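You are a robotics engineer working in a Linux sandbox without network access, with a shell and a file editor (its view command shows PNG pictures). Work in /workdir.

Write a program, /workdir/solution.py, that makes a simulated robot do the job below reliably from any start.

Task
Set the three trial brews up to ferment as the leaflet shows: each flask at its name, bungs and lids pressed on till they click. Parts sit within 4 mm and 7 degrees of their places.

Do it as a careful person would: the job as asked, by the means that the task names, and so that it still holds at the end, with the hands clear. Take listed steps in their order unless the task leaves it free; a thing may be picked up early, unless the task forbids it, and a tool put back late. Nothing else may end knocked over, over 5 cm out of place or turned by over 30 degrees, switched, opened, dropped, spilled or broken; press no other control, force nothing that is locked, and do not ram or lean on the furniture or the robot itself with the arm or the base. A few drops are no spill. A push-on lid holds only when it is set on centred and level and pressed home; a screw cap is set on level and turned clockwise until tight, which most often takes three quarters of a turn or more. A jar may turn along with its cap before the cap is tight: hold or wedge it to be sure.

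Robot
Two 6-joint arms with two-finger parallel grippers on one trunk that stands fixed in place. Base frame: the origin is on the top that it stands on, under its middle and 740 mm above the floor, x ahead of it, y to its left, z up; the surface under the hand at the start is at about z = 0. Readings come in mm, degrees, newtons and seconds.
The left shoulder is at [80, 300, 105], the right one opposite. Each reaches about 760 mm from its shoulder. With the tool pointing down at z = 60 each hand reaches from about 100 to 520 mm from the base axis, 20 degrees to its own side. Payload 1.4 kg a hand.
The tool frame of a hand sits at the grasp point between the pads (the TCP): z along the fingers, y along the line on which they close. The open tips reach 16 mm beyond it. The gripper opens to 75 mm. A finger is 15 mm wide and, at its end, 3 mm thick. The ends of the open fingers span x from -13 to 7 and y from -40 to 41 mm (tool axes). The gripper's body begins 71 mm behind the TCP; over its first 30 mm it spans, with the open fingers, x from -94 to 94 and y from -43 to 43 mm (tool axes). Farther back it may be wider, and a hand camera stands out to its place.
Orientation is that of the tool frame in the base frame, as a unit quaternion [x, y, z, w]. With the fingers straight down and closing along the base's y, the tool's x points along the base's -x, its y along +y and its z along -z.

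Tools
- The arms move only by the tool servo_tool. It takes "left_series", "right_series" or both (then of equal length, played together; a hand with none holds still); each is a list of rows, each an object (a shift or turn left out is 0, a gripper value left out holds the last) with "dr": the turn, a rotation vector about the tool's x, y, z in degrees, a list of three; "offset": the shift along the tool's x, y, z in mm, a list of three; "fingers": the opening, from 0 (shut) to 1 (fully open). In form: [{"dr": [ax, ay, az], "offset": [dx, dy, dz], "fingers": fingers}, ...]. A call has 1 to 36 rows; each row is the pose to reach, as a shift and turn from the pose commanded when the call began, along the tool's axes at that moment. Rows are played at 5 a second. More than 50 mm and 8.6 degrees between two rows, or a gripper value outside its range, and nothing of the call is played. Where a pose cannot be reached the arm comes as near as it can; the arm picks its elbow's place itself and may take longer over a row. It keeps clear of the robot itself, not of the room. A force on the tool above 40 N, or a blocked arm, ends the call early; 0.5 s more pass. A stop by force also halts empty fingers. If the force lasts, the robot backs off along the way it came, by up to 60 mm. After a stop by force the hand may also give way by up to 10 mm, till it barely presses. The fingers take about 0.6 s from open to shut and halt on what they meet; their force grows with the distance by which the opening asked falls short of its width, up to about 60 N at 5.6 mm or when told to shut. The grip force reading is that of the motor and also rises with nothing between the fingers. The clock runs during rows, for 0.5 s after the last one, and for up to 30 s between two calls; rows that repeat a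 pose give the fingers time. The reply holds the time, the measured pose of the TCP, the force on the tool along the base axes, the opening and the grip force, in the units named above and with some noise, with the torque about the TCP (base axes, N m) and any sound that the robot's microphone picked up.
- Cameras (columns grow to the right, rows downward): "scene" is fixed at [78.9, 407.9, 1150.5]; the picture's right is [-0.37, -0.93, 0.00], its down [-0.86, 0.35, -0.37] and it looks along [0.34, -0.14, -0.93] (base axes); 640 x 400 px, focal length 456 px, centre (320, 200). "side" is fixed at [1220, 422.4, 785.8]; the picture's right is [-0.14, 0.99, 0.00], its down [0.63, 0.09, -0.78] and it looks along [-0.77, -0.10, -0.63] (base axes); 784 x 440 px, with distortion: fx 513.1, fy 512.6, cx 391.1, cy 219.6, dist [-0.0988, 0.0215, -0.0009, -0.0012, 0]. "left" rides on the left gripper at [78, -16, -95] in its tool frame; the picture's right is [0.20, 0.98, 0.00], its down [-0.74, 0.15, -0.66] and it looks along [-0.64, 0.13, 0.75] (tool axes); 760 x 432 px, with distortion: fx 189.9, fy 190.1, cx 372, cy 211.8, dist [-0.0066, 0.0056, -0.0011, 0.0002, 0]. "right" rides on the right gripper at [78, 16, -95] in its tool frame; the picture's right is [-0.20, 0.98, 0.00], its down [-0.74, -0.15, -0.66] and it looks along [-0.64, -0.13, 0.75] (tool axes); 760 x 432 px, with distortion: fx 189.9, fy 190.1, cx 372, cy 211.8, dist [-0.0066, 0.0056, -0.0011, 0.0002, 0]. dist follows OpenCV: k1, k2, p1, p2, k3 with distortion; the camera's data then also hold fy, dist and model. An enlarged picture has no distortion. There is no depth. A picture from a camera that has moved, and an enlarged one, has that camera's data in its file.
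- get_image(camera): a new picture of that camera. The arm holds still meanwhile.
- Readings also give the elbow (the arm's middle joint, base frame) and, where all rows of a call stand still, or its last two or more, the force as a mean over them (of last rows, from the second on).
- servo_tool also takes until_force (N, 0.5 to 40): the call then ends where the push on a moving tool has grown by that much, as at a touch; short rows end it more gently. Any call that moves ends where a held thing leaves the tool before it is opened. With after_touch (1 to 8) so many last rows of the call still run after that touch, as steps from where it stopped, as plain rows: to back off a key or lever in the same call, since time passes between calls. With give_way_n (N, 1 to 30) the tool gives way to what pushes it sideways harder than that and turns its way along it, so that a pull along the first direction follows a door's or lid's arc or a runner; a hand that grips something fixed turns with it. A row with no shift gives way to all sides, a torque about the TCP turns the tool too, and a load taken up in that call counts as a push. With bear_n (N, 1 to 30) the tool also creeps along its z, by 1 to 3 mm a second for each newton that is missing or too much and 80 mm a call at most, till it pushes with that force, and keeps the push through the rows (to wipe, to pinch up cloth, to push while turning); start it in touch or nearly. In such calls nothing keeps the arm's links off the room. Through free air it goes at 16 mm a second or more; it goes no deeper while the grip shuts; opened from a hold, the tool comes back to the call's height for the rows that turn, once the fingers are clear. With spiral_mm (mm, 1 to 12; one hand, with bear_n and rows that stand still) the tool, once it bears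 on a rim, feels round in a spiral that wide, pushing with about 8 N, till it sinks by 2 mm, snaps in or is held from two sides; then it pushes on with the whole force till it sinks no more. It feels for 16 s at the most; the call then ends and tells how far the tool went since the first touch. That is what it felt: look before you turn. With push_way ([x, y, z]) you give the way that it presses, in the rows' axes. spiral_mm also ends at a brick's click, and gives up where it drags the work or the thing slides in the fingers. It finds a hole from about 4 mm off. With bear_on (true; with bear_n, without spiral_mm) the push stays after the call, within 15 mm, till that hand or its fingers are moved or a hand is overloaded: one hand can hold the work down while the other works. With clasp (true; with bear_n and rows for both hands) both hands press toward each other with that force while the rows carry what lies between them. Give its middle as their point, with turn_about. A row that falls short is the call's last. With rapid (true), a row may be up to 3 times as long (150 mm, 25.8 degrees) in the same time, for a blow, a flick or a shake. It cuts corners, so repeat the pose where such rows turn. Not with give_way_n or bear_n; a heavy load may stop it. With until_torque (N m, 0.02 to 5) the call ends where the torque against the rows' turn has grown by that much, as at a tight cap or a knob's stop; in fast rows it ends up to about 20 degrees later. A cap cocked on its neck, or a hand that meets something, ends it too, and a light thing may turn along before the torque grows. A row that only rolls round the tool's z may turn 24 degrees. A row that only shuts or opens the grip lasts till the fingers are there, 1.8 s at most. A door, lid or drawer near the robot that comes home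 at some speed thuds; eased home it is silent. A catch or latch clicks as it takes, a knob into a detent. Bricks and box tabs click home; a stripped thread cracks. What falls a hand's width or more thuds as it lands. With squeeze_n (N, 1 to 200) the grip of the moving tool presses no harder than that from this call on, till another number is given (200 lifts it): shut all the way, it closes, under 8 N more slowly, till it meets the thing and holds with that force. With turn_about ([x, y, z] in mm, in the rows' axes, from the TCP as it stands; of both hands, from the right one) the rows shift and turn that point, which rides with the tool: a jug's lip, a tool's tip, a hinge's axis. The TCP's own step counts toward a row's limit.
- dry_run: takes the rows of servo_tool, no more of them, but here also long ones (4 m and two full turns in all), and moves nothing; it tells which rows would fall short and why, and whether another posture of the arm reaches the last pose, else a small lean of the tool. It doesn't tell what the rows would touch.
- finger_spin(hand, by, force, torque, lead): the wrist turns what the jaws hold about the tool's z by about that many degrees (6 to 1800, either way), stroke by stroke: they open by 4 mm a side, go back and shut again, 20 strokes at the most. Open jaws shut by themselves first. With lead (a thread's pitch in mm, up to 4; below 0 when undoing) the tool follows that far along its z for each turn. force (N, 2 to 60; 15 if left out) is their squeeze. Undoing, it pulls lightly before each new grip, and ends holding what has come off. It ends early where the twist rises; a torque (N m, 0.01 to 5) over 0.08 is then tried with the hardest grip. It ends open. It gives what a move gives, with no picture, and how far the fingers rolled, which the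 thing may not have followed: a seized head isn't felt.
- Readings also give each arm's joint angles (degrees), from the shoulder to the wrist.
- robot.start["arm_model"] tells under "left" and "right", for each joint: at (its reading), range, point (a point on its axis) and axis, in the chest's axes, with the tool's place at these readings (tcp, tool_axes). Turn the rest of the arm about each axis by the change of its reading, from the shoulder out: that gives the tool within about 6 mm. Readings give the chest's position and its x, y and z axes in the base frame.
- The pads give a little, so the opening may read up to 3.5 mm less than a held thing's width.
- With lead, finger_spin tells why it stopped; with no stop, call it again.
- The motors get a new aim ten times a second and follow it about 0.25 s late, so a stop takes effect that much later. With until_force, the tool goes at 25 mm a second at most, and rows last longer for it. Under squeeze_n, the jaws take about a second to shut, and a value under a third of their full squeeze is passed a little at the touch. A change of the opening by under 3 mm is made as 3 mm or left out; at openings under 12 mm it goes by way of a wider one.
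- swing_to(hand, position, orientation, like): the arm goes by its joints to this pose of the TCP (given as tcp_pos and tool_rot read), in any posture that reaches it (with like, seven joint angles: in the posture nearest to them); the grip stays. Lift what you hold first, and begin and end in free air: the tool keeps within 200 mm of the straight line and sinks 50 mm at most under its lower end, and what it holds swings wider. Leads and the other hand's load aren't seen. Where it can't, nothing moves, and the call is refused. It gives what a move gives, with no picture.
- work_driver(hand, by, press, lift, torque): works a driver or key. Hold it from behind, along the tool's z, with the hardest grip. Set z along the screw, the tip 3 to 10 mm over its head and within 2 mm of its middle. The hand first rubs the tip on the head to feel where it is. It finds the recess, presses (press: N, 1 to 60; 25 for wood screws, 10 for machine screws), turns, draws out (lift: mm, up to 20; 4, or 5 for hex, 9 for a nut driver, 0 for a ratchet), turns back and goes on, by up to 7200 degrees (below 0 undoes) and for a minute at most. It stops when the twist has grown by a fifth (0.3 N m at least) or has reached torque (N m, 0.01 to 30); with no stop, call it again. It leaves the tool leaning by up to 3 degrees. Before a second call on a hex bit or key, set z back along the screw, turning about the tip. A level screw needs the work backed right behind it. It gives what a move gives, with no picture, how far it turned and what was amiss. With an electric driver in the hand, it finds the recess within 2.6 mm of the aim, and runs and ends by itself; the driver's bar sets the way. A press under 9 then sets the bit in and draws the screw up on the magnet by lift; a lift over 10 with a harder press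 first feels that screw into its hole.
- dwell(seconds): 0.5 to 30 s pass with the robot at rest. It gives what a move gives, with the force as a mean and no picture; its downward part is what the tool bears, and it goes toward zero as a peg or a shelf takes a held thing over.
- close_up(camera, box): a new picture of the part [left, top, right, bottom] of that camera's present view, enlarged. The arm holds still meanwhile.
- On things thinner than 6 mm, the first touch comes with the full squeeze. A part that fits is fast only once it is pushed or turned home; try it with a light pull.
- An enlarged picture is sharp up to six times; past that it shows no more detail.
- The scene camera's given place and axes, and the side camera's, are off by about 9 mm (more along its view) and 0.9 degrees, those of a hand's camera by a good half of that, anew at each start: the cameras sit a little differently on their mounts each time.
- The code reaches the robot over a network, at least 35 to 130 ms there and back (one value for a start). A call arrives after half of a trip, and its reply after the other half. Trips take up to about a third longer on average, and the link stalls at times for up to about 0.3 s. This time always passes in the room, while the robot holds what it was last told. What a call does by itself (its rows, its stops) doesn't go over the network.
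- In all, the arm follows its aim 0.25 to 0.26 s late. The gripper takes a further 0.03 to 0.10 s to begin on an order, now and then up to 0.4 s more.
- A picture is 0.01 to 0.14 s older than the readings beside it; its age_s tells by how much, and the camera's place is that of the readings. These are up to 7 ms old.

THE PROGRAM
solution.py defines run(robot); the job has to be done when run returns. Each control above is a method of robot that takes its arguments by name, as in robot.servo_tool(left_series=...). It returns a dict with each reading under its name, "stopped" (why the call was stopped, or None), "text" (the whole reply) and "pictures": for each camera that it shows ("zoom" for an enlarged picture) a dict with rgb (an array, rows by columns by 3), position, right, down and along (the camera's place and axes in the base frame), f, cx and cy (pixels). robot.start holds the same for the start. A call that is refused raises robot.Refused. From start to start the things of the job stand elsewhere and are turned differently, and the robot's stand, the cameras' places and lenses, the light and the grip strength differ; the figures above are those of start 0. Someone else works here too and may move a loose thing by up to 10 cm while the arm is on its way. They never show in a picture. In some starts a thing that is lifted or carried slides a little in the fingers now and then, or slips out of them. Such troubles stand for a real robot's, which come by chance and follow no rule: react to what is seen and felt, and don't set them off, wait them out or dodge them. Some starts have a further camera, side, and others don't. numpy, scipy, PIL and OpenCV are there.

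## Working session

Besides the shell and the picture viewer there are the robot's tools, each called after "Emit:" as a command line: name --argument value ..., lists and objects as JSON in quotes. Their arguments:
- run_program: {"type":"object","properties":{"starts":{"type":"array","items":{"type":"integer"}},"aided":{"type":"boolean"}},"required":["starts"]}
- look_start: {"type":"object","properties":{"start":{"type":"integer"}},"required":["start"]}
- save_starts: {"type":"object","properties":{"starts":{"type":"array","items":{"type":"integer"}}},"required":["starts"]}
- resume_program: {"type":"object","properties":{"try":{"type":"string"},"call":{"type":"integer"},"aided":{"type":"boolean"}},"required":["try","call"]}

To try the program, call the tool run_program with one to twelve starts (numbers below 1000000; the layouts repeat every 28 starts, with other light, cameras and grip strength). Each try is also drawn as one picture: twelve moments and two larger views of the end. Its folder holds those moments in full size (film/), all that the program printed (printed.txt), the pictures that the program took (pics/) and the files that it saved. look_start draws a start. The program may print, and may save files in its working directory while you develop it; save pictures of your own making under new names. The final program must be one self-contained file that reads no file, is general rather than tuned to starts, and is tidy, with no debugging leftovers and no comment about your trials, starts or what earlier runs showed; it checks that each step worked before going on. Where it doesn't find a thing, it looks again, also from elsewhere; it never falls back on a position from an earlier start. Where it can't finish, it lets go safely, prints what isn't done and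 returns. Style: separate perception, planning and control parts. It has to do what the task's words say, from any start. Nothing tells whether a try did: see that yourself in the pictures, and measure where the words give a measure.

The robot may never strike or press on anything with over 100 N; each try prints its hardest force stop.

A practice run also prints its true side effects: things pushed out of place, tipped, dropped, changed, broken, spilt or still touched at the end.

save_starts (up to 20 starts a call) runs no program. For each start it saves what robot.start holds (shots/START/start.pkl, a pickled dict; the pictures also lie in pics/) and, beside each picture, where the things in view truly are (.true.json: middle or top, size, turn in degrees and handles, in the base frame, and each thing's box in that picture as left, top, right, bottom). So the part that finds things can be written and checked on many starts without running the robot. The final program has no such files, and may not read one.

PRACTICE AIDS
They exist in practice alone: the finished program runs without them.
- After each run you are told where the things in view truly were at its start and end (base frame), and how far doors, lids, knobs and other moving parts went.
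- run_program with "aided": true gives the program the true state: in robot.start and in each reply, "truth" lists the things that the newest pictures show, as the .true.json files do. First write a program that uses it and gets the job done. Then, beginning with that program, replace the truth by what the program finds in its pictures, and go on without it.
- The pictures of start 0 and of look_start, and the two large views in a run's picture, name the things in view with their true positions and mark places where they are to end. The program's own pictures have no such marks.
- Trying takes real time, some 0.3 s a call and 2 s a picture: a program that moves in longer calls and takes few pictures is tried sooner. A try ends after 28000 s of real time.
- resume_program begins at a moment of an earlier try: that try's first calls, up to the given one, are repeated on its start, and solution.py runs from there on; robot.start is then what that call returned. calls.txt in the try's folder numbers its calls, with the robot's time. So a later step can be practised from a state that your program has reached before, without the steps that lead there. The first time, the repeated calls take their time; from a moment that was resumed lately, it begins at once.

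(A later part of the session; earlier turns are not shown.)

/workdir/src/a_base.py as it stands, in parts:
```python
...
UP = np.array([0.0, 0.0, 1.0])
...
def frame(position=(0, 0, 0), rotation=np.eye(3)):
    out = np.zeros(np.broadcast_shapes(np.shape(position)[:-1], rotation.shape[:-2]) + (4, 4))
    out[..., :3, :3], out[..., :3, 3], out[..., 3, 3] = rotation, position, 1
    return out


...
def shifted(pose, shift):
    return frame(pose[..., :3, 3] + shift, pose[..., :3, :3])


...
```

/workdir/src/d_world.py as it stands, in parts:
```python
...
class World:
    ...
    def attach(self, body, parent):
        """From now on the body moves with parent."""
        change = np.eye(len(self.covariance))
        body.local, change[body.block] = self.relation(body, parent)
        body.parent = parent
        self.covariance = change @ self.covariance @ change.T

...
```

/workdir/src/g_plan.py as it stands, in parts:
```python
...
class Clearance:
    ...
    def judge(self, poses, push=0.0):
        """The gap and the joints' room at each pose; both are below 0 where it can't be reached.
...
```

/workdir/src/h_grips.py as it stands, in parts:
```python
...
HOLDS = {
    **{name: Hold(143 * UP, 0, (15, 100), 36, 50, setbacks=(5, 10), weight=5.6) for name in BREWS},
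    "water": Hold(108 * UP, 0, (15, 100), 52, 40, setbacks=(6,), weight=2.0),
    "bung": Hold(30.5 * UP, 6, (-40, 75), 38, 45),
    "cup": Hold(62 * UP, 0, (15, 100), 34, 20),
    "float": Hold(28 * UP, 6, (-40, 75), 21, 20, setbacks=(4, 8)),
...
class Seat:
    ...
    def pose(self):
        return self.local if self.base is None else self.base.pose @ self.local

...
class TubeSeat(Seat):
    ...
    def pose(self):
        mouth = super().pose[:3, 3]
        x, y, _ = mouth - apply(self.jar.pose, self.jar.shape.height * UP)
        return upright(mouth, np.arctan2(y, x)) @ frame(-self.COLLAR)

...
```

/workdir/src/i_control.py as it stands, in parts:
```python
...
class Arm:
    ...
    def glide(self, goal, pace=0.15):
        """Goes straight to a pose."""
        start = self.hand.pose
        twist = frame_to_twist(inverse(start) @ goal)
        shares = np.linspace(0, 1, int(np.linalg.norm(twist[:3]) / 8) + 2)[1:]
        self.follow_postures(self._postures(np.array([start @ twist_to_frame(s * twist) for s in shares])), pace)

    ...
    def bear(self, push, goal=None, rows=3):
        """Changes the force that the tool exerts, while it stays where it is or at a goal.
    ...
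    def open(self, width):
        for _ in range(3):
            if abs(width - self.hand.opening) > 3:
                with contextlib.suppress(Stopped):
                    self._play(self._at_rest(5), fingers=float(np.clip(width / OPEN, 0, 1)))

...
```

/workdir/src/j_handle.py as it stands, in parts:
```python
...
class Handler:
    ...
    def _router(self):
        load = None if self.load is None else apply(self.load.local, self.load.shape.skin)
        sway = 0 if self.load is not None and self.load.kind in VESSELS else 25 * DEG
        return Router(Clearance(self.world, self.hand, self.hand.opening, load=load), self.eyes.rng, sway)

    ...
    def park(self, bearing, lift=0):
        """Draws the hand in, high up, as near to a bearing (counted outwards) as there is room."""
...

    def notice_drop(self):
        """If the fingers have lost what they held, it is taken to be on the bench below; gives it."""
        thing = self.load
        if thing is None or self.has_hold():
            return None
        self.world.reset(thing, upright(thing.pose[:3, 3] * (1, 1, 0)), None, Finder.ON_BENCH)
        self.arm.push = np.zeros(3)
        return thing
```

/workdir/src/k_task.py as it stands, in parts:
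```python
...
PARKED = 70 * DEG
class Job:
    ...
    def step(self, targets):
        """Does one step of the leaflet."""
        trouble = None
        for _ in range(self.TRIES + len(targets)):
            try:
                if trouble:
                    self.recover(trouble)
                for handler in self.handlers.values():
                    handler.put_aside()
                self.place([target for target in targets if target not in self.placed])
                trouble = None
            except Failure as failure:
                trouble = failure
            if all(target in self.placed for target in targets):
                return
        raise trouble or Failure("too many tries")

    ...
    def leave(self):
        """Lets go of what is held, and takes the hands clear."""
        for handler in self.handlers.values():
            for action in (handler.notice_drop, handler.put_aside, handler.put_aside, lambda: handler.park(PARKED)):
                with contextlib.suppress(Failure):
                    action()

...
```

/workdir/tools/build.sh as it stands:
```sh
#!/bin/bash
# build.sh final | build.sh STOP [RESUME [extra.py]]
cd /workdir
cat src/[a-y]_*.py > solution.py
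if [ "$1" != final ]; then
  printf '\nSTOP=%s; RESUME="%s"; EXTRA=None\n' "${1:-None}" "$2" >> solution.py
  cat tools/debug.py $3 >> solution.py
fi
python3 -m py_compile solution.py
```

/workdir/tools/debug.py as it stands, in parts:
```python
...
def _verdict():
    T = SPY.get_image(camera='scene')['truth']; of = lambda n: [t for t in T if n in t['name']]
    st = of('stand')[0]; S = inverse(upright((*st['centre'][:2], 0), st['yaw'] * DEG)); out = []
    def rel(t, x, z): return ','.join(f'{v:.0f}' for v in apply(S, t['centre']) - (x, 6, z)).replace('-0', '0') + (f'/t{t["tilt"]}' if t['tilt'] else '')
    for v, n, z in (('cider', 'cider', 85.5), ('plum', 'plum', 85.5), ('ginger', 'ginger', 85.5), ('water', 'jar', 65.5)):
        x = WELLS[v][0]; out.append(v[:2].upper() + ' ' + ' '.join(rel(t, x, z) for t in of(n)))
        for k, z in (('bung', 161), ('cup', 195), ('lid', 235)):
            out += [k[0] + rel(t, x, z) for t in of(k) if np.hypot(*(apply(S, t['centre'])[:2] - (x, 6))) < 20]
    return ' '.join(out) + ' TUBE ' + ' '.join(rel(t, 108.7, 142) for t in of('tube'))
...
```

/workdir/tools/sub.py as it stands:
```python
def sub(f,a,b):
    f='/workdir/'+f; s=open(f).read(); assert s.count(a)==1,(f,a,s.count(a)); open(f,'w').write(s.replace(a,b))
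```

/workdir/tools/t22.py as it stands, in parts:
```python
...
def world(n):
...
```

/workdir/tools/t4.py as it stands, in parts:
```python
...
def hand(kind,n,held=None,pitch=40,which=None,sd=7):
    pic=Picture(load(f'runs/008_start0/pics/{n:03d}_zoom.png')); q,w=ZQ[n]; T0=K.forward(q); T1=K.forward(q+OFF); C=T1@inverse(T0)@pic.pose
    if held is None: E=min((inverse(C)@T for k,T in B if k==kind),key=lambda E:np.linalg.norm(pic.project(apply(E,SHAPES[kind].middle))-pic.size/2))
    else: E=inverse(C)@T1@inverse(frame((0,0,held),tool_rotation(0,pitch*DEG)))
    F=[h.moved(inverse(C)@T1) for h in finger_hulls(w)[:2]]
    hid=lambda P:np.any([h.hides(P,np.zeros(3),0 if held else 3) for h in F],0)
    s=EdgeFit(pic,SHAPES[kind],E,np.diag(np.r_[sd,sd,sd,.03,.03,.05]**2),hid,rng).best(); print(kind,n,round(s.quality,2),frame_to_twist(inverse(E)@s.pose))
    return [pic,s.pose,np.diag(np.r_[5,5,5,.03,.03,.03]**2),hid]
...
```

```bash
cd /workdir; python3 - <<'E'
exec(open('tools/sub.py').read())
sub('src/k_task.py','''                trouble = None
            except Failure as failure:''','''                trouble, self.world.berth = None, 0.0
            except Failure as failure:''')
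sub('src/k_task.py','''            for action in (handler.notice_drop, handler.put_aside, handler.put_aside, lambda: handler.park(PARKED)):
''','''            for action in (handler.notice_drop, handler.put_aside, handler.put_aside, handler.set_down,
                           lambda: handler.park(PARKED)):
''')
sub('src/j_handle.py','''    def notice_drop(self):''','''    def set_down(self):
        """As a last resort, lowers a held thing onto whatever is below it, and lets go."""
        thing = self.load
        if thing is None:
            return
        clearance = self._router().clearance
        depths = np.arange(0, self.hand.pose[2, 3], 2)
        gaps, _ = clearance.judge(shifted(self.hand.pose, -depths[:, None] * UP))
        with contextlib.suppress(Failure):
            self.arm.glide(shifted(self.hand.pose, -depths[np.argmax(gaps <= 0)] * UP))
            self.arm.bear(0 * UP)
        self.arm.open(HOLDS[thing.kind].opening)
        self.world.attach(thing, None)
        self.refuge = self.hand.pose @ frame(-50 * UP)

    def notice_drop(self):''')
sub('tools/debug.py',"(('bung', 161), ('cup', 195), ('lid', 235))","(('bung', 161), ('cup', 195), ('float', 203), ('lid', 235))")
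E
tools/build.sh None
```

```text
(no output)
```

Emit:
run_program --starts '[28,29,30,31,34,36,38,39,41,43,44,45]' --aided true

```text
start 28: the program ran to its end; ended at 974 s after 1231 calls; force stops 0; side effects: none; picture: runs/058_start28/film.png
truly, at the start (base frame, mm): flask stand middle [441.0, 209.0, 12.0], turned -139.0 degrees; cider flask middle [576.0, 471.0, 78.0], turned -145.0 degrees; plum wine flask middle [725.0, 341.0, 78.0], turned -140.0 degrees; ginger beer flask middle [659.0, 579.0, 78.0], turned -106.0 degrees; catch jar middle [628.0, 212.0, 58.0], turned -134.0 degrees; airlock cup middle [347.0, -98.0, 52.0], turned -99.0 degrees; airlock float middle [253.0, 36.0, 15.0], turned -136.0 degrees; airlock cup middle [335.0, -167.0, 52.0], turned -99.0 degrees; airlock float middle [94.0, 69.0, 15.0], turned -147.0 degrees; blow-off tube middle [371.0, -247.0, 88.0], turned 173.0 degrees; bored bung middle [391.0, -5.0, 14.0], turned -153.0 degrees; bored bung middle [277.0, -21.0, 14.0], turned -101.0 degrees; bored bung middle [168.0, -124.0, 14.0], turned -133.0 degrees; airlock lid middle [141.0, -39.0, 6.0], turned -133.0 degrees; airlock lid middle [128.0, -183.0, 6.0], turned -140.0 degrees; airlock holder middle [335.0, -172.0, 35.0], turned -99.0 degrees
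truly, at the end (base frame, mm): flask stand middle [442.0, 208.0, 12.0], turned -139.0 degrees; cider flask middle [461.0, 376.0, 78.0], turned -166.0 degrees; plum wine flask middle [474.0, 230.0, 86.0], turned -164.0 degrees; ginger beer flask middle [394.0, 162.0, 86.0], turned -150.0 degrees; catch jar middle [326.0, 103.0, 66.0], turned -170.0 degrees; airlock cup middle [347.0, -98.0, 52.0], turned -99.0 degrees; airlock float middle [253.0, 36.0, 15.0], turned -136.0 degrees; airlock cup middle [335.0, -167.0, 52.0], turned -99.0 degrees; airlock float middle [94.0, 69.0, 15.0], turned -147.0 degrees; blow-off tube middle [371.0, -247.0, 88.0], turned 173.0 degrees; bored bung middle [539.0, 296.0, 26.0], turned -177.0 degrees; bored bung middle [394.0, 162.0, 162.0], turned -60.0 degrees; bored bung middle [474.0, 230.0, 162.0], turned -74.0 degrees; airlock lid middle [141.0, -39.0, 6.0], turned -133.0 degrees; airlock lid middle [128.0, -183.0, 6.0], turned -140.0 degrees; airlock holder middle [335.0, -172.0, 35.0], turned -99.0 degrees
survey 50 shift [-3.  1.] []
Stopped, because the cider isn't where it was. Not in place: bung (cider), cup (plum), cup (cider), float (plum), float (cider), lid (plum), lid (cider), tube (ginger).
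CI 20,-120,-8 b14,-9,-135/t45 PL 1,-2,0 b1,-2,1 GI 1,-3,0 b1,-3,1 WA 1,-3,0 TUBE 243,291,-54/t1
own ci -0.6,0.6 pl 1.3,-0.9 gi 1.3,-0.1 wa 2.3,-1.7
placed 6 calls 1231 sim 974 real 2591 wait 2430 ['470 bear: stopped in row 4 (left hand): the arm was blocked; the commanded pose ', '476 bear: stopped in row 7 (left hand): the arm was blocked; the commanded pose ', '482 bear: stopped in row 7 (left hand): the arm was blocked; the commanded pose ', '488 bear: stopped in row 7 (left hand): the arm was blocked; the commanded pose ', '495 bear: stopped in row 7 (left hand): the arm was blocked (hand on something o', '508 bear: stopped in row 7 (left hand): the arm was blocked (hand on something o', '514 bear: stopped in row 4 (left hand): the arm was blocked (hand on something o', '520 bear: stopped in row 4 (left hand): the arm was blocked (hand on something o']

start 29: the program ran to its end; ended at 1206 s after 1042 calls; force stops 0; side effects: none; picture: runs/058_start29/film.png
truly, at the start (base frame, mm): flask stand middle [235.0, 326.0, 12.0], turned -88.0 degrees; cider flask middle [120.0, 626.0, 78.0], turned -104.0 degrees; plum wine flask middle [316.0, 729.0, 78.0], turned -102.0 degrees; ginger beer flask middle [162.0, 760.0, 78.0], turned -121.0 degrees; catch jar middle [264.0, 616.0, 58.0], turned -59.0 degrees; airlock cup middle [451.0, 165.0, 52.0], turned -95.0 degrees; airlock float middle [83.0, 119.0, 15.0], turned -122.0 degrees; airlock cup middle [444.0, 95.0, 52.0], turned -95.0 degrees; airlock float middle [193.0, 58.0, 15.0], turned -62.0 degrees; blow-off tube middle [484.0, 16.0, 88.0], turned 175.0 degrees; bored bung middle [338.0, 67.0, 14.0], turned -100.0 degrees; bored bung middle [259.0, 32.0, 14.0], turned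 -93.0 degrees; bored bung middle [131.0, 48.0, 14.0], turned -55.0 degrees; airlock lid middle [117.0, -46.0, 6.0], turned -103.0 degrees; airlock lid middle [127.0, -108.0, 6.0], turned -90.0 degrees; leaflet middle [573.0, 441.0, 133.0], turned -102.0 degrees
truly, at the end (base frame, mm): flask stand middle [235.0, 326.0, 12.0], turned -88.0 degrees; cider flask middle [234.0, 470.0, 86.0], turned -112.0 degrees; plum wine flask middle [240.0, 365.0, 86.0], turned -118.0 degrees; ginger beer flask middle [242.0, 262.0, 86.0], turned 149.0 degrees; catch jar middle [247.0, 170.0, 66.0], turned -131.0 degrees; airlock cup middle [240.0, 365.0, 195.0], turned -27.0 degrees; airlock float middle [235.0, 469.0, 203.0], turned 58.0 degrees; airlock cup middle [234.0, 470.0, 195.0], turned -18.0 degrees; airlock float middle [240.0, 362.0, 203.0], turned -28.0 degrees; blow-off tube middle [244.0, 219.0, 141.0], turned -86.0 degrees; bored bung middle [242.0, 262.0, 161.0], turned -31.0 degrees; bored bung middle [234.0, 470.0, 161.0], turned 68.0 degrees; airlock lid middle [234.0, 470.0, 235.0], turned 79.0 degrees; airlock lid middle [240.0, 365.0, 235.0], turned 23.0 degrees; pressing plate middle [219.0, -787.0, 20.0], turned -90.0 degrees
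survey 58 shift [ -7. -10.] [('leaflet', [23.0, -7.0], 0)]
CI 1,-2,0 b1,-2,0 c1,-2,0 f2,-1,0 l1,-2,0 PL 1,0,0 b1,0,0 c1,0,0 f4,0,0/t5 l1,0,0 GI -1,-1,0 b-1,-1,0 WA 1,1,0 TUBE -1,-1,-1/t3
own ci 0.7,0.7 pl 2.1,0.2 gi -0.7,-0.7 wa 0.8,1.3
placed 14 calls 1042 sim 1206 real 2289 wait 2186 ["718 take: the lid isn't where it was", "786 confirm: the lid doesn't sit as it should", "977 confirm: the tube doesn't sit as it should"]

start 30: the program ran to its end; ended at 962 s after 836 calls; force stops 0; side effects: none; picture: runs/058_start30/film.png
truly, at the start (base frame, mm): flask stand middle [392.0, 202.0, 12.0], turned -135.0 degrees; cider flask middle [569.0, 505.0, 78.0], turned -140.0 degrees; plum wine flask middle [618.0, 350.0, 78.0], turned -146.0 degrees; ginger beer flask middle [792.0, 460.0, 78.0], turned -136.0 degrees; catch jar middle [689.0, 287.0, 58.0], turned -168.0 degrees; airlock cup middle [447.0, 1.0, 52.0], turned -137.0 degrees; airlock float middle [146.0, 145.0, 15.0], turned -132.0 degrees; airlock cup middle [396.0, -47.0, 52.0], turned -137.0 degrees; airlock float middle [228.0, 41.0, 15.0], turned -167.0 degrees; blow-off tube middle [373.0, -132.0, 88.0], turned 133.0 degrees; bored bung middle [324.0, -2.0, 14.0], turned -121.0 degrees; bored bung middle [261.0, -31.0, 14.0], turned -108.0 degrees; bored bung middle [251.0, -125.0, 14.0], turned -136.0 degrees; airlock lid middle [134.0, -84.0, 6.0], turned -131.0 degrees; airlock lid middle [73.0, -142.0, 6.0], turned -157.0 degrees; airlock holder middle [392.0, -50.0, 35.0], turned -137.0 degrees
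truly, at the end (base frame, mm): flask stand middle [392.0, 202.0, 12.0], turned -135.0 degrees; cider flask middle [500.0, 300.0, 86.0], turned -159.0 degrees; plum wine flask middle [422.0, 226.0, 86.0], turned -175.0 degrees; ginger beer flask middle [348.0, 152.0, 86.0], turned -177.0 degrees; catch jar middle [285.0, 90.0, 66.0], turned 71.0 degrees; airlock cup middle [422.0, 226.0, 195.0], turned -48.0 degrees; airlock float middle [423.0, 227.0, 203.0], turned 1.0 degrees; airlock cup middle [501.0, 300.0, 195.0], turned -31.0 degrees; airlock float middle [501.0, 301.0, 203.0], turned 158.0 degrees; blow-off tube middle [319.0, 123.0, 139.0], turned -134.0 degrees; bored bung middle [422.0, 226.0, 161.0], turned -85.0 degrees; bored bung middle [348.0, 152.0, 161.0], turned -87.0 degrees; airlock lid middle [422.0, 226.0, 235.0], turned -63.0 degrees; airlock lid middle [501.0, 300.0, 235.0], turned -49.0 degrees
survey 47 shift [-7. -5.] []
CI -1,1,0 c-1,2,0 f-2,1,0 l-1,2,0 PL 2,-2,0 b2,-2,0 c2,-2,0 f0,-2,0 l2,-2,0 GI 1,-2,0 b1,-2,0 WA 0,-2,0 TUBE -1,-2,-3/t6
own ci -2.2,1.4 pl 1.2,-0.3 gi -1.8,-1.1 wa -0.1,-0.7
placed 14 calls 836 sim 962 real 1946 wait 1860 []

start 31: the program ran to its end; ended at 976 s after 856 calls; force stops 1, the hardest at 40 N; side effects: none; picture: runs/058_start31/film.png
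truly, at the start (base frame, mm): flask stand middle [403.0, 304.0, 12.0], turned -132.0 degrees; cider flask middle [598.0, 512.0, 78.0], turned -131.0 degrees; plum wine flask middle [778.0, 423.0, 78.0], turned -121.0 degrees; ginger beer flask middle [702.0, 560.0, 78.0], turned -157.0 degrees; catch jar middle [603.0, 233.0, 58.0], turned -141.0 degrees; airlock cup middle [389.0, 55.0, 52.0], turned -125.0 degrees; airlock float middle [188.0, 180.0, 15.0], turned -149.0 degrees; airlock cup middle [349.0, -3.0, 52.0], turned -125.0 degrees; airlock float middle [131.0, 245.0, 15.0], turned -123.0 degrees; blow-off tube middle [345.0, -91.0, 88.0], turned 145.0 degrees; bored bung middle [255.0, 80.0, 14.0], turned -149.0 degrees; bored bung middle [205.0, 19.0, 14.0], turned -136.0 degrees; bored bung middle [118.0, -38.0, 14.0], turned -137.0 degrees; airlock lid middle [58.0, 96.0, 6.0], turned -126.0 degrees; airlock lid middle [126.0, 59.0, 6.0], turned -144.0 degrees; airlock holder middle [346.0, -7.0, 35.0], turned -125.0 degrees
truly, at the end (base frame, mm): flask stand middle [403.0, 304.0, 12.0], turned -132.0 degrees; cider flask middle [505.0, 406.0, 86.0], turned -126.0 degrees; plum wine flask middle [433.0, 329.0, 86.0], turned -151.0 degrees; ginger beer flask middle [361.0, 252.0, 86.0], turned 143.0 degrees; catch jar middle [301.0, 185.0, 66.0], turned -158.0 degrees; airlock cup middle [433.0, 329.0, 195.0], turned -20.0 degrees; airlock float middle [430.0, 330.0, 203.0], turned -158.0 degrees; airlock cup middle [505.0, 406.0, 195.0], turned -96.0 degrees; airlock float middle [505.0, 407.0, 203.0], turned -38.0 degrees; blow-off tube middle [333.0, 221.0, 140.0], turned -133.0 degrees; bored bung middle [361.0, 252.0, 161.0], turned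 -127.0 degrees; bored bung middle [433.0, 329.0, 161.0], turned -61.0 degrees; bored bung middle [505.0, 406.0, 161.0], turned -36.0 degrees; airlock lid middle [505.0, 406.0, 235.0], turned 57.0 degrees; airlock lid middle [433.0, 329.0, 235.0], turned -103.0 degrees; airlock holder middle [343.0, -4.0, 35.0], turned -125.0 degrees
survey 46 shift [-0.  3.] []
CI 1,2,0 b1,2,0 c1,2,0 f0,1,0 l1,2,0 PL 1,0,0 b1,0,0 c1,0,0 f3,-3,0/t4 l1,0,0 GI 2,-2,0 b2,-2,0 WA 2,-2,0 TUBE 0,-2,-2/t5
own ci 0.4,0.2 pl 1.1,-0.6 gi -3.0,-1.5 wa 2.1,-1.3
placed 14 calls 856 sim 976 real 2076 wait 1985 ['486 bear: stopped in row 4 (left hand): the force on the tool passed its limit a', "563 take: the cup isn't where it was"]

start 34: the program ran to its end; ended at 276 s after 505 calls; force stops 0; side effects: none; picture: runs/058_start34/film.png
truly, at the start (base frame, mm): flask stand middle [388.0, 223.0, 12.0], turned -129.0 degrees; cider flask middle [570.0, 479.0, 78.0], turned -140.0 degrees; plum wine flask middle [762.0, 350.0, 78.0], turned -162.0 degrees; ginger beer flask middle [743.0, 484.0, 78.0], turned -124.0 degrees; catch jar middle [633.0, 215.0, 58.0], turned -102.0 degrees; airlock cup middle [435.0, -10.0, 52.0], turned -135.0 degrees; airlock float middle [200.0, 205.0, 15.0], turned -121.0 degrees; airlock cup middle [386.0, -60.0, 52.0], turned -135.0 degrees; airlock float middle [214.0, 30.0, 15.0], turned -165.0 degrees; blow-off tube middle [367.0, -146.0, 88.0], turned 135.0 degrees; bored bung middle [261.0, -20.0, 14.0], turned -150.0 degrees; bored bung middle [230.0, -111.0, 14.0], turned -141.0 degrees; bored bung middle [145.0, -88.0, 14.0], turned -107.0 degrees; airlock lid middle [130.0, 35.0, 6.0], turned -153.0 degrees; airlock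 lid middle [56.0, 124.0, 6.0], turned -113.0 degrees; airlock holder middle [382.0, -63.0, 35.0], turned -135.0 degrees
truly, at the end (base frame, mm): flask stand middle [388.0, 223.0, 12.0], turned -129.0 degrees; cider flask middle [570.0, 479.0, 78.0], turned -140.0 degrees; plum wine flask middle [762.0, 350.0, 78.0], turned -162.0 degrees; ginger beer flask middle [743.0, 484.0, 78.0], turned -124.0 degrees; catch jar middle [607.0, 235.0, 25.0], turned -32.0 degrees; airlock cup middle [435.0, -10.0, 52.0], turned -135.0 degrees; airlock float middle [200.0, 205.0, 15.0], turned -121.0 degrees; airlock cup middle [386.0, -60.0, 52.0], turned -135.0 degrees; airlock float middle [214.0, 30.0, 15.0], turned -165.0 degrees; blow-off tube middle [367.0, -146.0, 88.0], turned 135.0 degrees; bored bung middle [261.0, -20.0, 14.0], turned -150.0 degrees; bored bung middle [230.0, -111.0, 14.0], turned -141.0 degrees; bored bung middle [145.0, -88.0, 14.0], turned -107.0 degrees; airlock lid middle [130.0, 35.0, 6.0], turned -153.0 degrees; airlock lid middle [56.0, 124.0, 6.0], turned -113.0 degrees; airlock holder middle [382.0, -63.0, 35.0], turned -135.0 degrees
survey 50 shift [-4. 15.] []
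Stopped, because the water can't be found. Not in place: water (water), ginger (ginger), plum (plum), cider (cider), bung (ginger), bung (plum), bung (cider), cup (plum), cup (cider), float (plum), float (cider), lid (plum), lid (cider), tube (ginger).
CI -168,-26,-8 PL -294,205,-8 GI -491,106,-8 WA -302,157,-40/t89 TUBE 191,210,-54/t1
placed 0 calls 505 sim 276 real 1102 wait 1058 ['73 put: stopped in row 9 (left hand): the held thing left the tool; the comman', "145 find: the water can't be found", "164 take: the water isn't where it was", "237 find: the water can't be found", "253 take: the water isn't where it was", "321 find: the water can't be found", "337 take: the water isn't where it was", "411 find: the water can't be found"]

start 36: the program ran to its end; ended at 1319 s after 1191 calls; force stops 0; side effects: none; picture: runs/058_start36/film.png
truly, at the start (base frame, mm): flask stand middle [424.0, 247.0, 12.0], turned -144.0 degrees; cider flask middle [610.0, 432.0, 78.0], turned -139.0 degrees; plum wine flask middle [736.0, 349.0, 78.0], turned -131.0 degrees; ginger beer flask middle [717.0, 500.0, 78.0], turned -138.0 degrees; catch jar middle [615.0, 239.0, 58.0], turned -108.0 degrees; airlock cup middle [424.0, -19.0, 52.0], turned -142.0 degrees; airlock float middle [291.0, 34.0, 15.0], turned -166.0 degrees; airlock cup middle [369.0, -63.0, 52.0], turned -142.0 degrees; airlock float middle [254.0, 67.0, 15.0], turned -126.0 degrees; blow-off tube middle [340.0, -147.0, 88.0], turned 129.0 degrees; bored bung middle [235.0, 10.0, 14.0], turned -148.0 degrees; bored bung middle [206.0, -117.0, 14.0], turned -153.0 degrees; bored bung middle [131.0, -87.0, 14.0], turned -140.0 degrees; airlock lid middle [61.0, 79.0, 6.0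], turned -167.0 degrees; airlock lid middle [140.0, 24.0, 6.0], turned -168.0 degrees; airlock holder middle [365.0, -66.0, 35.0], turned -142.0 degrees
truly, at the end (base frame, mm): flask stand middle [424.0, 247.0, 12.0], turned -144.0 degrees; cider flask middle [543.0, 327.0, 86.0], turned -161.0 degrees; plum wine flask middle [457.0, 266.0, 86.0], turned -172.0 degrees; ginger beer flask middle [372.0, 205.0, 86.0], turned -157.0 degrees; catch jar middle [299.0, 153.0, 66.0], turned -131.0 degrees; airlock cup middle [457.0, 266.0, 195.0], turned -42.0 degrees; airlock float middle [459.0, 267.0, 203.0], turned -74.0 degrees; airlock cup middle [543.0, 327.0, 195.0], turned -40.0 degrees; airlock float middle [542.0, 329.0, 203.0], turned -125.0 degrees; blow-off tube middle [338.0, 181.0, 140.0], turned -145.0 degrees; bored bung middle [543.0, 327.0, 161.0], turned -71.0 degrees; bored bung middle [457.0, 266.0, 161.0], turned -82.0 degrees; bored bung middle [372.0, 205.0, 161.0], turned -67.0 degrees; airlock lid middle [543.0, 327.0, 235.0], turned -24.0 degrees; airlock lid middle [457.0, 266.0, 235.0], turned -94.0 degrees; airlock holder middle [358.0, -59.0, 35.0], turned -147.0 degrees
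survey 50 shift [3. 6.] []
CI 2,-1,0 b2,-1,0 c2,-1,0 f1,-3,0 l2,-1,0 PL 2,-2,0 b2,-2,0 c2,-2,0 f0,-2,0/t3 l2,-2,0 GI 2,-3,0 b2,-3,0 WA 1,-3,0 TUBE 0,-3,-2/t4
own ci -0.0,-1.6 pl 1.4,-1.2 gi -1.0,-1.3 wa 2.1,-1.3
placed 14 calls 1191 sim 1319 real 2462 wait 2341 ['102 park: stopped in row 25 (left hand): the arm was blocked; the commanded pose', "518 take: the float isn't where it was", '822 put: the tube catches on the way in', '948 put: the tube catches on the way in', '1069 put: the tube catches on the way in']

start 38: the program ran to its end; ended at 956 s after 824 calls; force stops 0; side effects: none; picture: runs/058_start38/film.png
truly, at the start (base frame, mm): flask stand middle [447.0, 267.0, 12.0], turned -141.0 degrees; cider flask middle [602.0, 536.0, 78.0], turned -152.0 degrees; plum wine flask middle [788.0, 448.0, 78.0], turned -123.0 degrees; ginger beer flask middle [706.0, 610.0, 78.0], turned -119.0 degrees; catch jar middle [681.0, 297.0, 58.0], turned -144.0 degrees; airlock cup middle [395.0, -37.0, 52.0], turned -112.0 degrees; airlock float middle [269.0, 239.0, 15.0], turned -120.0 degrees; airlock cup middle [369.0, -102.0, 52.0], turned -112.0 degrees; airlock float middle [146.0, 87.0, 15.0], turned -115.0 degrees; blow-off tube middle [384.0, -189.0, 88.0], turned 158.0 degrees; bored bung middle [295.0, 68.0, 14.0], turned -104.0 degrees; bored bung middle [206.0, -18.0, 14.0], turned -132.0 degrees; bored bung middle [202.0, -98.0, 14.0], turned -141.0 degrees; airlock lid middle [126.0, 23.0, 6.0], turned -113.0 degrees; airlock lid middle [95.0, -62.0, 6.0], turned -121.0 degrees; airlock holder middle [367.0, -106.0, 35.0], turned -112.0 degrees
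truly, at the end (base frame, mm): flask stand middle [447.0, 267.0, 12.0], turned -141.0 degrees; cider flask middle [562.0, 355.0, 86.0], turned 166.0 degrees; plum wine flask middle [479.0, 288.0, 86.0], turned -176.0 degrees; ginger beer flask middle [399.0, 221.0, 86.0], turned -161.0 degrees; catch jar middle [329.0, 164.0, 66.0], turned -170.0 degrees; airlock cup middle [480.0, 288.0, 195.0], turned -32.0 degrees; airlock float middle [562.0, 356.0, 203.0], turned -60.0 degrees; airlock cup middle [562.0, 356.0, 195.0], turned -53.0 degrees; airlock float middle [480.0, 289.0, 203.0], turned -19.0 degrees; blow-off tube middle [382.0, -188.0, 88.0], turned 158.0 degrees; bored bung middle [562.0, 355.0, 161.0], turned -104.0 degrees; bored bung middle [479.0, 288.0, 161.0], turned -86.0 degrees; bored bung middle [399.0, 221.0, 161.0], turned -71.0 degrees; airlock lid middle [480.0, 288.0, 235.0], turned -4.0 degrees; airlock lid middle [373.0, -70.0, 38.0], turned 13.0 degrees; airlock holder middle [364.0, -105.0, 35.0], turned -111.0 degrees
survey 46 shift [-6.  5.] []
Stopped, because the lid isn't where it was. Not in place: lid (cider), tube (ginger).
CI 0,-2,0 b0,-2,0 c0,-3,0 f0,-3,0 PL 2,-2,0 b2,-2,0 c1,-2,0 f1,-2,0 l1,-2,0 GI 1,0,0 b1,0,0 WA 2,0,0 TUBE 228,307,-54/t1
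own ci 1.8,-1.3 pl 1.8,-1.1 gi 1.1,-0.3 wa 1.8,-1.3
placed 12 calls 824 sim 956 real 1908 wait 1827 ['428 bear: stopped in row 4 (left hand): the arm was blocked; the commanded pose ', '434 bear: stopped in row 4 (left hand): the arm was blocked; the commanded pose ', '440 bear: stopped in row 4 (left hand): the arm was blocked; the commanded pose ', '446 bear: stopped in row 4 (left hand): the arm was blocked; the commanded pose ', '456 bear: stopped in row 4 (left hand): the arm was blocked; the commanded pose ', '462 bear: stopped in row 4 (left hand): the arm was blocked (hand on something o', '468 bear: stopped in row 4 (left hand): the arm was blocked (hand on something o', "729 take: the lid isn't where it was"]

start 39: the program ran to its end; ended at 974 s after 774 calls; force stops 0; side effects: none; picture: runs/058_start39/film.png
truly, at the start (base frame, mm): flask stand middle [275.0, 284.0, 12.0], turned -89.0 degrees; cider flask middle [136.0, 544.0, 78.0], turned -88.0 degrees; plum wine flask middle [495.0, 612.0, 78.0], turned -115.0 degrees; ginger beer flask middle [242.0, 733.0, 78.0], turned -98.0 degrees; catch jar middle [403.0, 401.0, 58.0], turned -72.0 degrees; airlock cup middle [462.0, 35.0, 52.0], turned -69.0 degrees; airlock float middle [165.0, 105.0, 15.0], turned -65.0 degrees; airlock cup middle [487.0, -31.0, 52.0], turned -69.0 degrees; airlock float middle [135.0, -19.0, 15.0], turned -109.0 degrees; blow-off tube middle [558.0, -84.0, 88.0], turned -159.0 degrees; bored bung middle [378.0, 14.0, 14.0], turned -82.0 degrees; bored bung middle [318.0, 41.0, 14.0], turned -104.0 degrees; bored bung middle [323.0, -132.0, 14.0], turned -71.0 degrees; airlock lid middle [191.0, -82.0, 6.0], turned -128.0 degrees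; airlock lid middle [201.0, -171.0, 6.0], turned -116.0 degrees; leaflet middle [605.0, 298.0, 133.0], turned -89.0 degrees
truly, at the end (base frame, mm): flask stand middle [275.0, 284.0, 12.0], turned -89.0 degrees; cider flask middle [277.0, 427.0, 86.0], turned -127.0 degrees; plum wine flask middle [279.0, 323.0, 86.0], turned -128.0 degrees; ginger beer flask middle [282.0, 220.0, 86.0], turned -175.0 degrees; catch jar middle [281.0, 127.0, 66.0], turned -124.0 degrees; airlock cup middle [278.0, 323.0, 195.0], turned -22.0 degrees; airlock float middle [279.0, 428.0, 203.0], turned 47.0 degrees; airlock cup middle [277.0, 427.0, 195.0], turned 16.0 degrees; airlock float middle [278.0, 324.0, 203.0], turned -25.0 degrees; blow-off tube middle [281.0, 177.0, 142.0], turned -91.0 degrees; bored bung middle [279.0, 323.0, 161.0], turned -38.0 degrees; bored bung middle [277.0, 427.0, 161.0], turned -37.0 degrees; bored bung middle [282.0, 220.0, 161.0], turned -85.0 degrees; airlock lid middle [278.0, 323.0, 235.0], turned -48.0 degrees; airlock lid middle [277.0, 427.0, 235.0], turned -12.0 degrees
survey 52 shift [-3. -2.] [('leaflet', [46.0, -12.0], -4)]
CI 2,-2,0 b2,-2,0 c2,-2,0 f1,1,0 l2,-2,0 PL 1,-1,0 b1,-1,0 c1,-2,0 f0,-2,0 l1,-2,0 GI -1,0,0 b-1,0,0 WA 2,-3,0 TUBE -2,-2,0/t2
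own ci 1.7,-1.1 pl 1.0,-1.0 gi -2.0,-0.5 wa 1.9,-1.3
placed 14 calls 774 sim 973 real 2000 wait 1921 []

start 41: the program ran to its end; ended at 191 s after 160 calls; force stops 0; side effects: none; picture: runs/058_start41/film.png
truly, at the start (base frame, mm): flask stand middle [430.0, 235.0, 12.0], turned -129.0 degrees; cider flask middle [606.0, 445.0, 78.0], turned -112.0 degrees; plum wine flask middle [742.0, 345.0, 78.0], turned -118.0 degrees; ginger beer flask middle [707.0, 526.0, 78.0], turned -114.0 degrees; catch jar middle [615.0, 213.0, 58.0], turned -152.0 degrees; airlock cup middle [458.0, -28.0, 52.0], turned -141.0 degrees; airlock float middle [123.0, 164.0, 15.0], turned -164.0 degrees; airlock cup middle [404.0, -72.0, 52.0], turned -141.0 degrees; airlock float middle [238.0, 60.0, 15.0], turned -101.0 degrees; blow-off tube middle [375.0, -156.0, 88.0], turned 129.0 degrees; bored bung middle [359.0, 5.0, 14.0], turned -132.0 degrees; bored bung middle [221.0, -55.0, 14.0], turned -145.0 degrees; bored bung middle [233.0, -142.0, 14.0], turned -136.0 degrees; airlock lid middle [181.0, 42.0, 6.0], turned -135.0 degrees; airlock lid middle [135.0, -161.0, 6.0], turned -166.0 degrees; airlock holder middle [400.0, -75.0, 35.0], turned -141.0 degrees
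truly, at the end (base frame, mm): flask stand middle [430.0, 235.0, 12.0], turned -129.0 degrees; cider flask middle [606.0, 445.0, 78.0], turned -112.0 degrees; plum wine flask middle [742.0, 345.0, 78.0], turned -118.0 degrees; ginger beer flask middle [693.0, 526.0, 78.0], turned -115.0 degrees; catch jar middle [336.0, 111.0, 66.0], turned 177.0 degrees; airlock cup middle [458.0, -28.0, 52.0], turned -141.0 degrees; airlock float middle [123.0, 164.0, 15.0], turned -164.0 degrees; airlock cup middle [404.0, -72.0, 52.0], turned -141.0 degrees; airlock float middle [238.0, 60.0, 15.0], turned -101.0 degrees; blow-off tube middle [375.0, -156.0, 88.0], turned 129.0 degrees; bored bung middle [359.0, 5.0, 14.0], turned -132.0 degrees; bored bung middle [221.0, -55.0, 14.0], turned -145.0 degrees; bored bung middle [233.0, -142.0, 14.0], turned -136.0 degrees; airlock lid middle [181.0, 42.0, 6.0], turned -135.0 degrees; airlock lid middle [135.0, -161.0, 6.0], turned -166.0 degrees; airlock holder middle [400.0, -75.0, 35.0], turned -141.0 degrees
survey 50 shift [-5.  2.] []
Stopped, because stopped in row 8 (left hand): the arm was blocked; the commanded pose is now the measured one. Not in place: ginger (ginger), plum (plum), cider (cider), bung (ginger), bung (plum), bung (cider), cup (plum), cup (cider), float (plum), float (cider), lid (plum), lid (cider), tube (ginger).
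CI -129,-1,-8 PL -242,167,-8 GI -457,15,-8 WA 1,-1,0 TUBE 230,197,-54/t1
own wa 1.7,-1.1
placed 1 calls 160 sim 191 real 456 wait 434 ['104 park: stopped in row 24 (left hand): the arm was blocked; the commanded pose', '107 put: stopped in row 16 (left hand): the arm was blocked; the commanded pose', '111 put: stopped in row 10 (left hand): the arm was blocked; the commanded pose', '115 put: stopped in row 8 (left hand): the arm was blocked; the commanded pose ', '118 put: stopped in row 32 (left hand): the arm was blocked; the commanded pose', '122 put: stopped in row 10 (left hand): the arm was blocked; the commanded pose', '126 put: stopped in row 8 (left hand): the arm was blocked; the commanded pose ', '130 put: stopped in row 8 (left hand): the arm was blocked; the commanded pose ']

start 43: the program ran to its end; ended at 1141 s after 914 calls; force stops 0; side effects: none; picture: runs/058_start43/film.png
truly, at the start (base frame, mm): flask stand middle [417.0, 231.0, 12.0], turned -133.0 degrees; cider flask middle [592.0, 467.0, 78.0], turned -145.0 degrees; plum wine flask middle [789.0, 339.0, 78.0], turned -120.0 degrees; ginger beer flask middle [719.0, 538.0, 78.0], turned -124.0 degrees; catch jar middle [671.0, 258.0, 58.0], turned -136.0 degrees; airlock cup middle [457.0, -27.0, 52.0], turned -160.0 degrees; airlock float middle [211.0, 58.0, 15.0], turned -117.0 degrees; airlock cup middle [391.0, -51.0, 52.0], turned -160.0 degrees; airlock float middle [133.0, 88.0, 15.0], turned -147.0 degrees; blow-off tube middle [336.0, -121.0, 88.0], turned 110.0 degrees; bored bung middle [180.0, 145.0, 14.0], turned -166.0 degrees; bored bung middle [264.0, 37.0, 14.0], turned -151.0 degrees; bored bung middle [224.0, -109.0, 14.0], turned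 -166.0 degrees; airlock lid middle [152.0, -58.0, 6.0], turned -169.0 degrees; airlock lid middle [81.0, -168.0, 6.0], turned -149.0 degrees; airlock holder middle [386.0, -53.0, 35.0], turned -160.0 degrees
truly, at the end (base frame, mm): flask stand middle [418.0, 231.0, 12.0], turned -133.0 degrees; cider flask middle [519.0, 333.0, 86.0], turned -152.0 degrees; plum wine flask middle [447.0, 256.0, 86.0], turned -149.0 degrees; ginger beer flask middle [376.0, 180.0, 86.0], turned -147.0 degrees; catch jar middle [315.0, 112.0, 66.0], turned -166.0 degrees; airlock cup middle [447.0, 256.0, 195.0], turned -89.0 degrees; airlock float middle [446.0, 256.0, 203.0], turned -77.0 degrees; airlock cup middle [519.0, 333.0, 195.0], turned -43.0 degrees; airlock float middle [519.0, 332.0, 203.0], turned -39.0 degrees; blow-off tube middle [348.0, 148.0, 141.0], turned -132.0 degrees; bored bung middle [447.0, 256.0, 161.0], turned -149.0 degrees; bored bung middle [519.0, 333.0, 161.0], turned -152.0 degrees; bored bung middle [376.0, 180.0, 161.0], turned -147.0 degrees; airlock lid middle [447.0, 256.0, 235.0], turned -104.0 degrees; airlock lid middle [519.0, 333.0, 235.0], turned -50.0 degrees; airlock holder middle [386.0, -49.0, 35.0], turned -162.0 degrees
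survey 46 shift [ 8. 11.] []
CI 2,-2,0 b2,-2,0 c2,-2,0 f2,-1,0 l2,-2,0 PL 2,-2,0 b2,-2,0 c2,-2,0 f3,-3,0 l2,-2,0 GI 1,-2,0 b1,-2,0 WA 2,0,0 TUBE 0,-1,-1/t3
own ci 0.2,-1.0 pl 0.1,-1.4 gi -0.8,-1.1 wa 2.2,-0.2
placed 14 calls 914 sim 1141 real 2298 wait 2204 ['444 bear: stopped in row 4 (left hand): the arm was blocked; the commanded pose ', "849 confirm: the tube doesn't sit as it should"]

start 44: the program ran to its end; ended at 1428 s after 1480 calls; force stops 0; side effects: none; picture: runs/058_start44/film.png
truly, at the start (base frame, mm): flask stand middle [436.0, 269.0, 12.0], turned -133.0 degrees; cider flask middle [591.0, 538.0, 78.0], turned -161.0 degrees; plum wine flask middle [746.0, 494.0, 78.0], turned -124.0 degrees; ginger beer flask middle [672.0, 656.0, 78.0], turned -114.0 degrees; catch jar middle [597.0, 251.0, 58.0], turned -158.0 degrees; airlock cup middle [363.0, -3.0, 52.0], turned -116.0 degrees; airlock float middle [209.0, 147.0, 15.0], turned -115.0 degrees; airlock cup middle [332.0, -65.0, 52.0], turned -116.0 degrees; airlock float middle [156.0, 25.0, 15.0], turned -152.0 degrees; blow-off tube middle [341.0, -153.0, 88.0], turned 154.0 degrees; bored bung middle [225.0, 85.0, 14.0], turned -110.0 degrees; bored bung middle [240.0, 9.0, 14.0], turned -151.0 degrees; bored bung middle [109.0, -39.0, 14.0], turned -100.0 degrees; airlock lid middle [137.0, 179.0, 6.0], turned -160.0 degrees; airlock lid middle [84.0, 68.0, 6.0], turned -133.0 degrees; airlock holder middle [330.0, -70.0, 35.0], turned -116.0 degrees
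truly, at the end (base frame, mm): flask stand middle [436.0, 269.0, 12.0], turned -133.0 degrees; cider flask middle [538.0, 372.0, 86.0], turned -174.0 degrees; plum wine flask middle [466.0, 294.0, 86.0], turned -175.0 degrees; ginger beer flask middle [396.0, 218.0, 86.0], turned -151.0 degrees; catch jar middle [334.0, 151.0, 66.0], turned 179.0 degrees; airlock cup middle [584.0, 188.0, 17.0], turned -12.0 degrees; airlock cup middle [466.0, 294.0, 195.0], turned -8.0 degrees; blow-off tube middle [341.0, -152.0, 88.0], turned 154.0 degrees; bored bung middle [396.0, 218.0, 161.0], turned -61.0 degrees; bored bung middle [538.0, 372.0, 161.0], turned -84.0 degrees; bored bung middle [466.0, 294.0, 161.0], turned 5.0 degrees; airlock lid middle [207.0, -51.0, 6.0], turned 143.0 degrees; airlock lid middle [466.0, 294.0, 235.0], turned -10.0 degrees; airlock holder middle [330.0, -68.0, 35.0], turned -116.0 degrees
survey 58 shift [ 6. -1.] []
Stopped, because the cup can't be found. Not in place: lid (cider), tube (ginger).
CI 0,-2,0 b0,-2,0 PL 1,-1,0 b1,-1,0 c1,-1,0 l1,-1,0 GI 0,0,0 b0,0,0 WA 1,0,0 TUBE 264,212,-54/t1
own ci 0.3,0.2 pl -1.8,0.1 gi -1.2,-0.8 wa 1.7,-1.2
placed 12 calls 1480 sim 1428 real 2761 wait 2568 ["254 take: the bung isn't where it was", "691 confirm: the lid doesn't sit as it should", "746 put: the cup isn't where it was", "832 find: the cup can't be found", "872 put: the cup isn't where it was", "956 find: the cup can't be found", "1000 put: the cup isn't where it was", "1083 find: the cup can't be found"]

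start 45: the program ran to its end; ended at 303 s after 248 calls; force stops 0; side effects: none; picture: runs/058_start45/film.png
truly, at the start (base frame, mm): flask stand middle [443.0, 260.0, 12.0], turned -142.0 degrees; cider flask middle [671.0, 480.0, 78.0], turned -132.0 degrees; plum wine flask middle [822.0, 337.0, 78.0], turned -140.0 degrees; ginger beer flask middle [706.0, 590.0, 78.0], turned -168.0 degrees; catch jar middle [693.0, 275.0, 58.0], turned -141.0 degrees; airlock cup middle [402.0, -63.0, 52.0], turned -157.0 degrees; airlock float middle [200.0, 204.0, 15.0], turned -129.0 degrees; airlock cup middle [337.0, -90.0, 52.0], turned -157.0 degrees; airlock float middle [172.0, 88.0, 15.0], turned -118.0 degrees; blow-off tube middle [286.0, -162.0, 88.0], turned 113.0 degrees; bored bung middle [269.0, 61.0, 14.0], turned -161.0 degrees; bored bung middle [223.0, 6.0, 14.0], turned -154.0 degrees; bored bung middle [177.0, -71.0, 14.0], turned -126.0 degrees; airlock lid middle [108.0, 53.0, 6.0], turned -116.0 degrees; airlock lid middle [49.0, 107.0, 6.0], turned -125.0 degrees; airlock holder middle [333.0, -92.0, 35.0], turned -157.0 degrees
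truly, at the end (base frame, mm): flask stand middle [443.0, 260.0, 12.0], turned -142.0 degrees; cider flask middle [671.0, 480.0, 78.0], turned -132.0 degrees; plum wine flask middle [807.0, 339.0, 78.0], turned -145.0 degrees; ginger beer flask middle [395.0, 217.0, 86.0], turned 165.0 degrees; catch jar middle [322.0, 160.0, 66.0], turned -172.0 degrees; airlock cup middle [402.0, -63.0, 52.0], turned -157.0 degrees; airlock float middle [200.0, 204.0, 15.0], turned -129.0 degrees; airlock cup middle [337.0, -90.0, 52.0], turned -157.0 degrees; airlock float middle [172.0, 88.0, 15.0], turned -118.0 degrees; blow-off tube middle [286.0, -162.0, 88.0], turned 113.0 degrees; bored bung middle [269.0, 61.0, 14.0], turned -161.0 degrees; bored bung middle [223.0, 6.0, 14.0], turned -154.0 degrees; bored bung middle [177.0, -71.0, 14.0], turned -126.0 degrees; airlock lid middle [108.0, 53.0, 6.0], turned -116.0 degrees; airlock lid middle [49.0, 107.0, 6.0], turned -125.0 degrees; airlock holder middle [333.0, -92.0, 35.0], turned -157.0 degrees
survey 50 shift [-6. -6.] []
Stopped, because stopped in row 12 (left hand): the arm was blocked; the commanded pose is now the measured one. Not in place: plum (plum), cider (cider), bung (ginger), bung (plum), bung (cider), cup (plum), cup (cider), float (plum), float (cider), lid (plum), lid (cider), tube (ginger).
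CI -170,-39,-8 PL -295,156,-8 GI -1,-2,0 WA 2,-2,0 TUBE 275,230,-54/t1
own gi -1.1,-0.2 wa 2.5,-1.2
placed 2 calls 248 sim 303 real 731 wait 704 ["166 put: the plum can't be set down as it is held", "166 put: the plum can't be set down as it is held", "166 put: the plum can't be set down as it is held", '175 come_in: stopped in row 10 (left hand): the arm was blocked; the commanded pose', '179 put: stopped in row 8 (left hand): the arm was blocked; the commanded pose ', '188 come_in: stopped in row 11 (left hand): the arm was blocked; the commanded pose', '192 put: stopped in row 8 (left hand): the arm was blocked; the commanded pose ', '196 put: stopped in row 8 (left hand): the arm was blocked; the commanded pose ']
```

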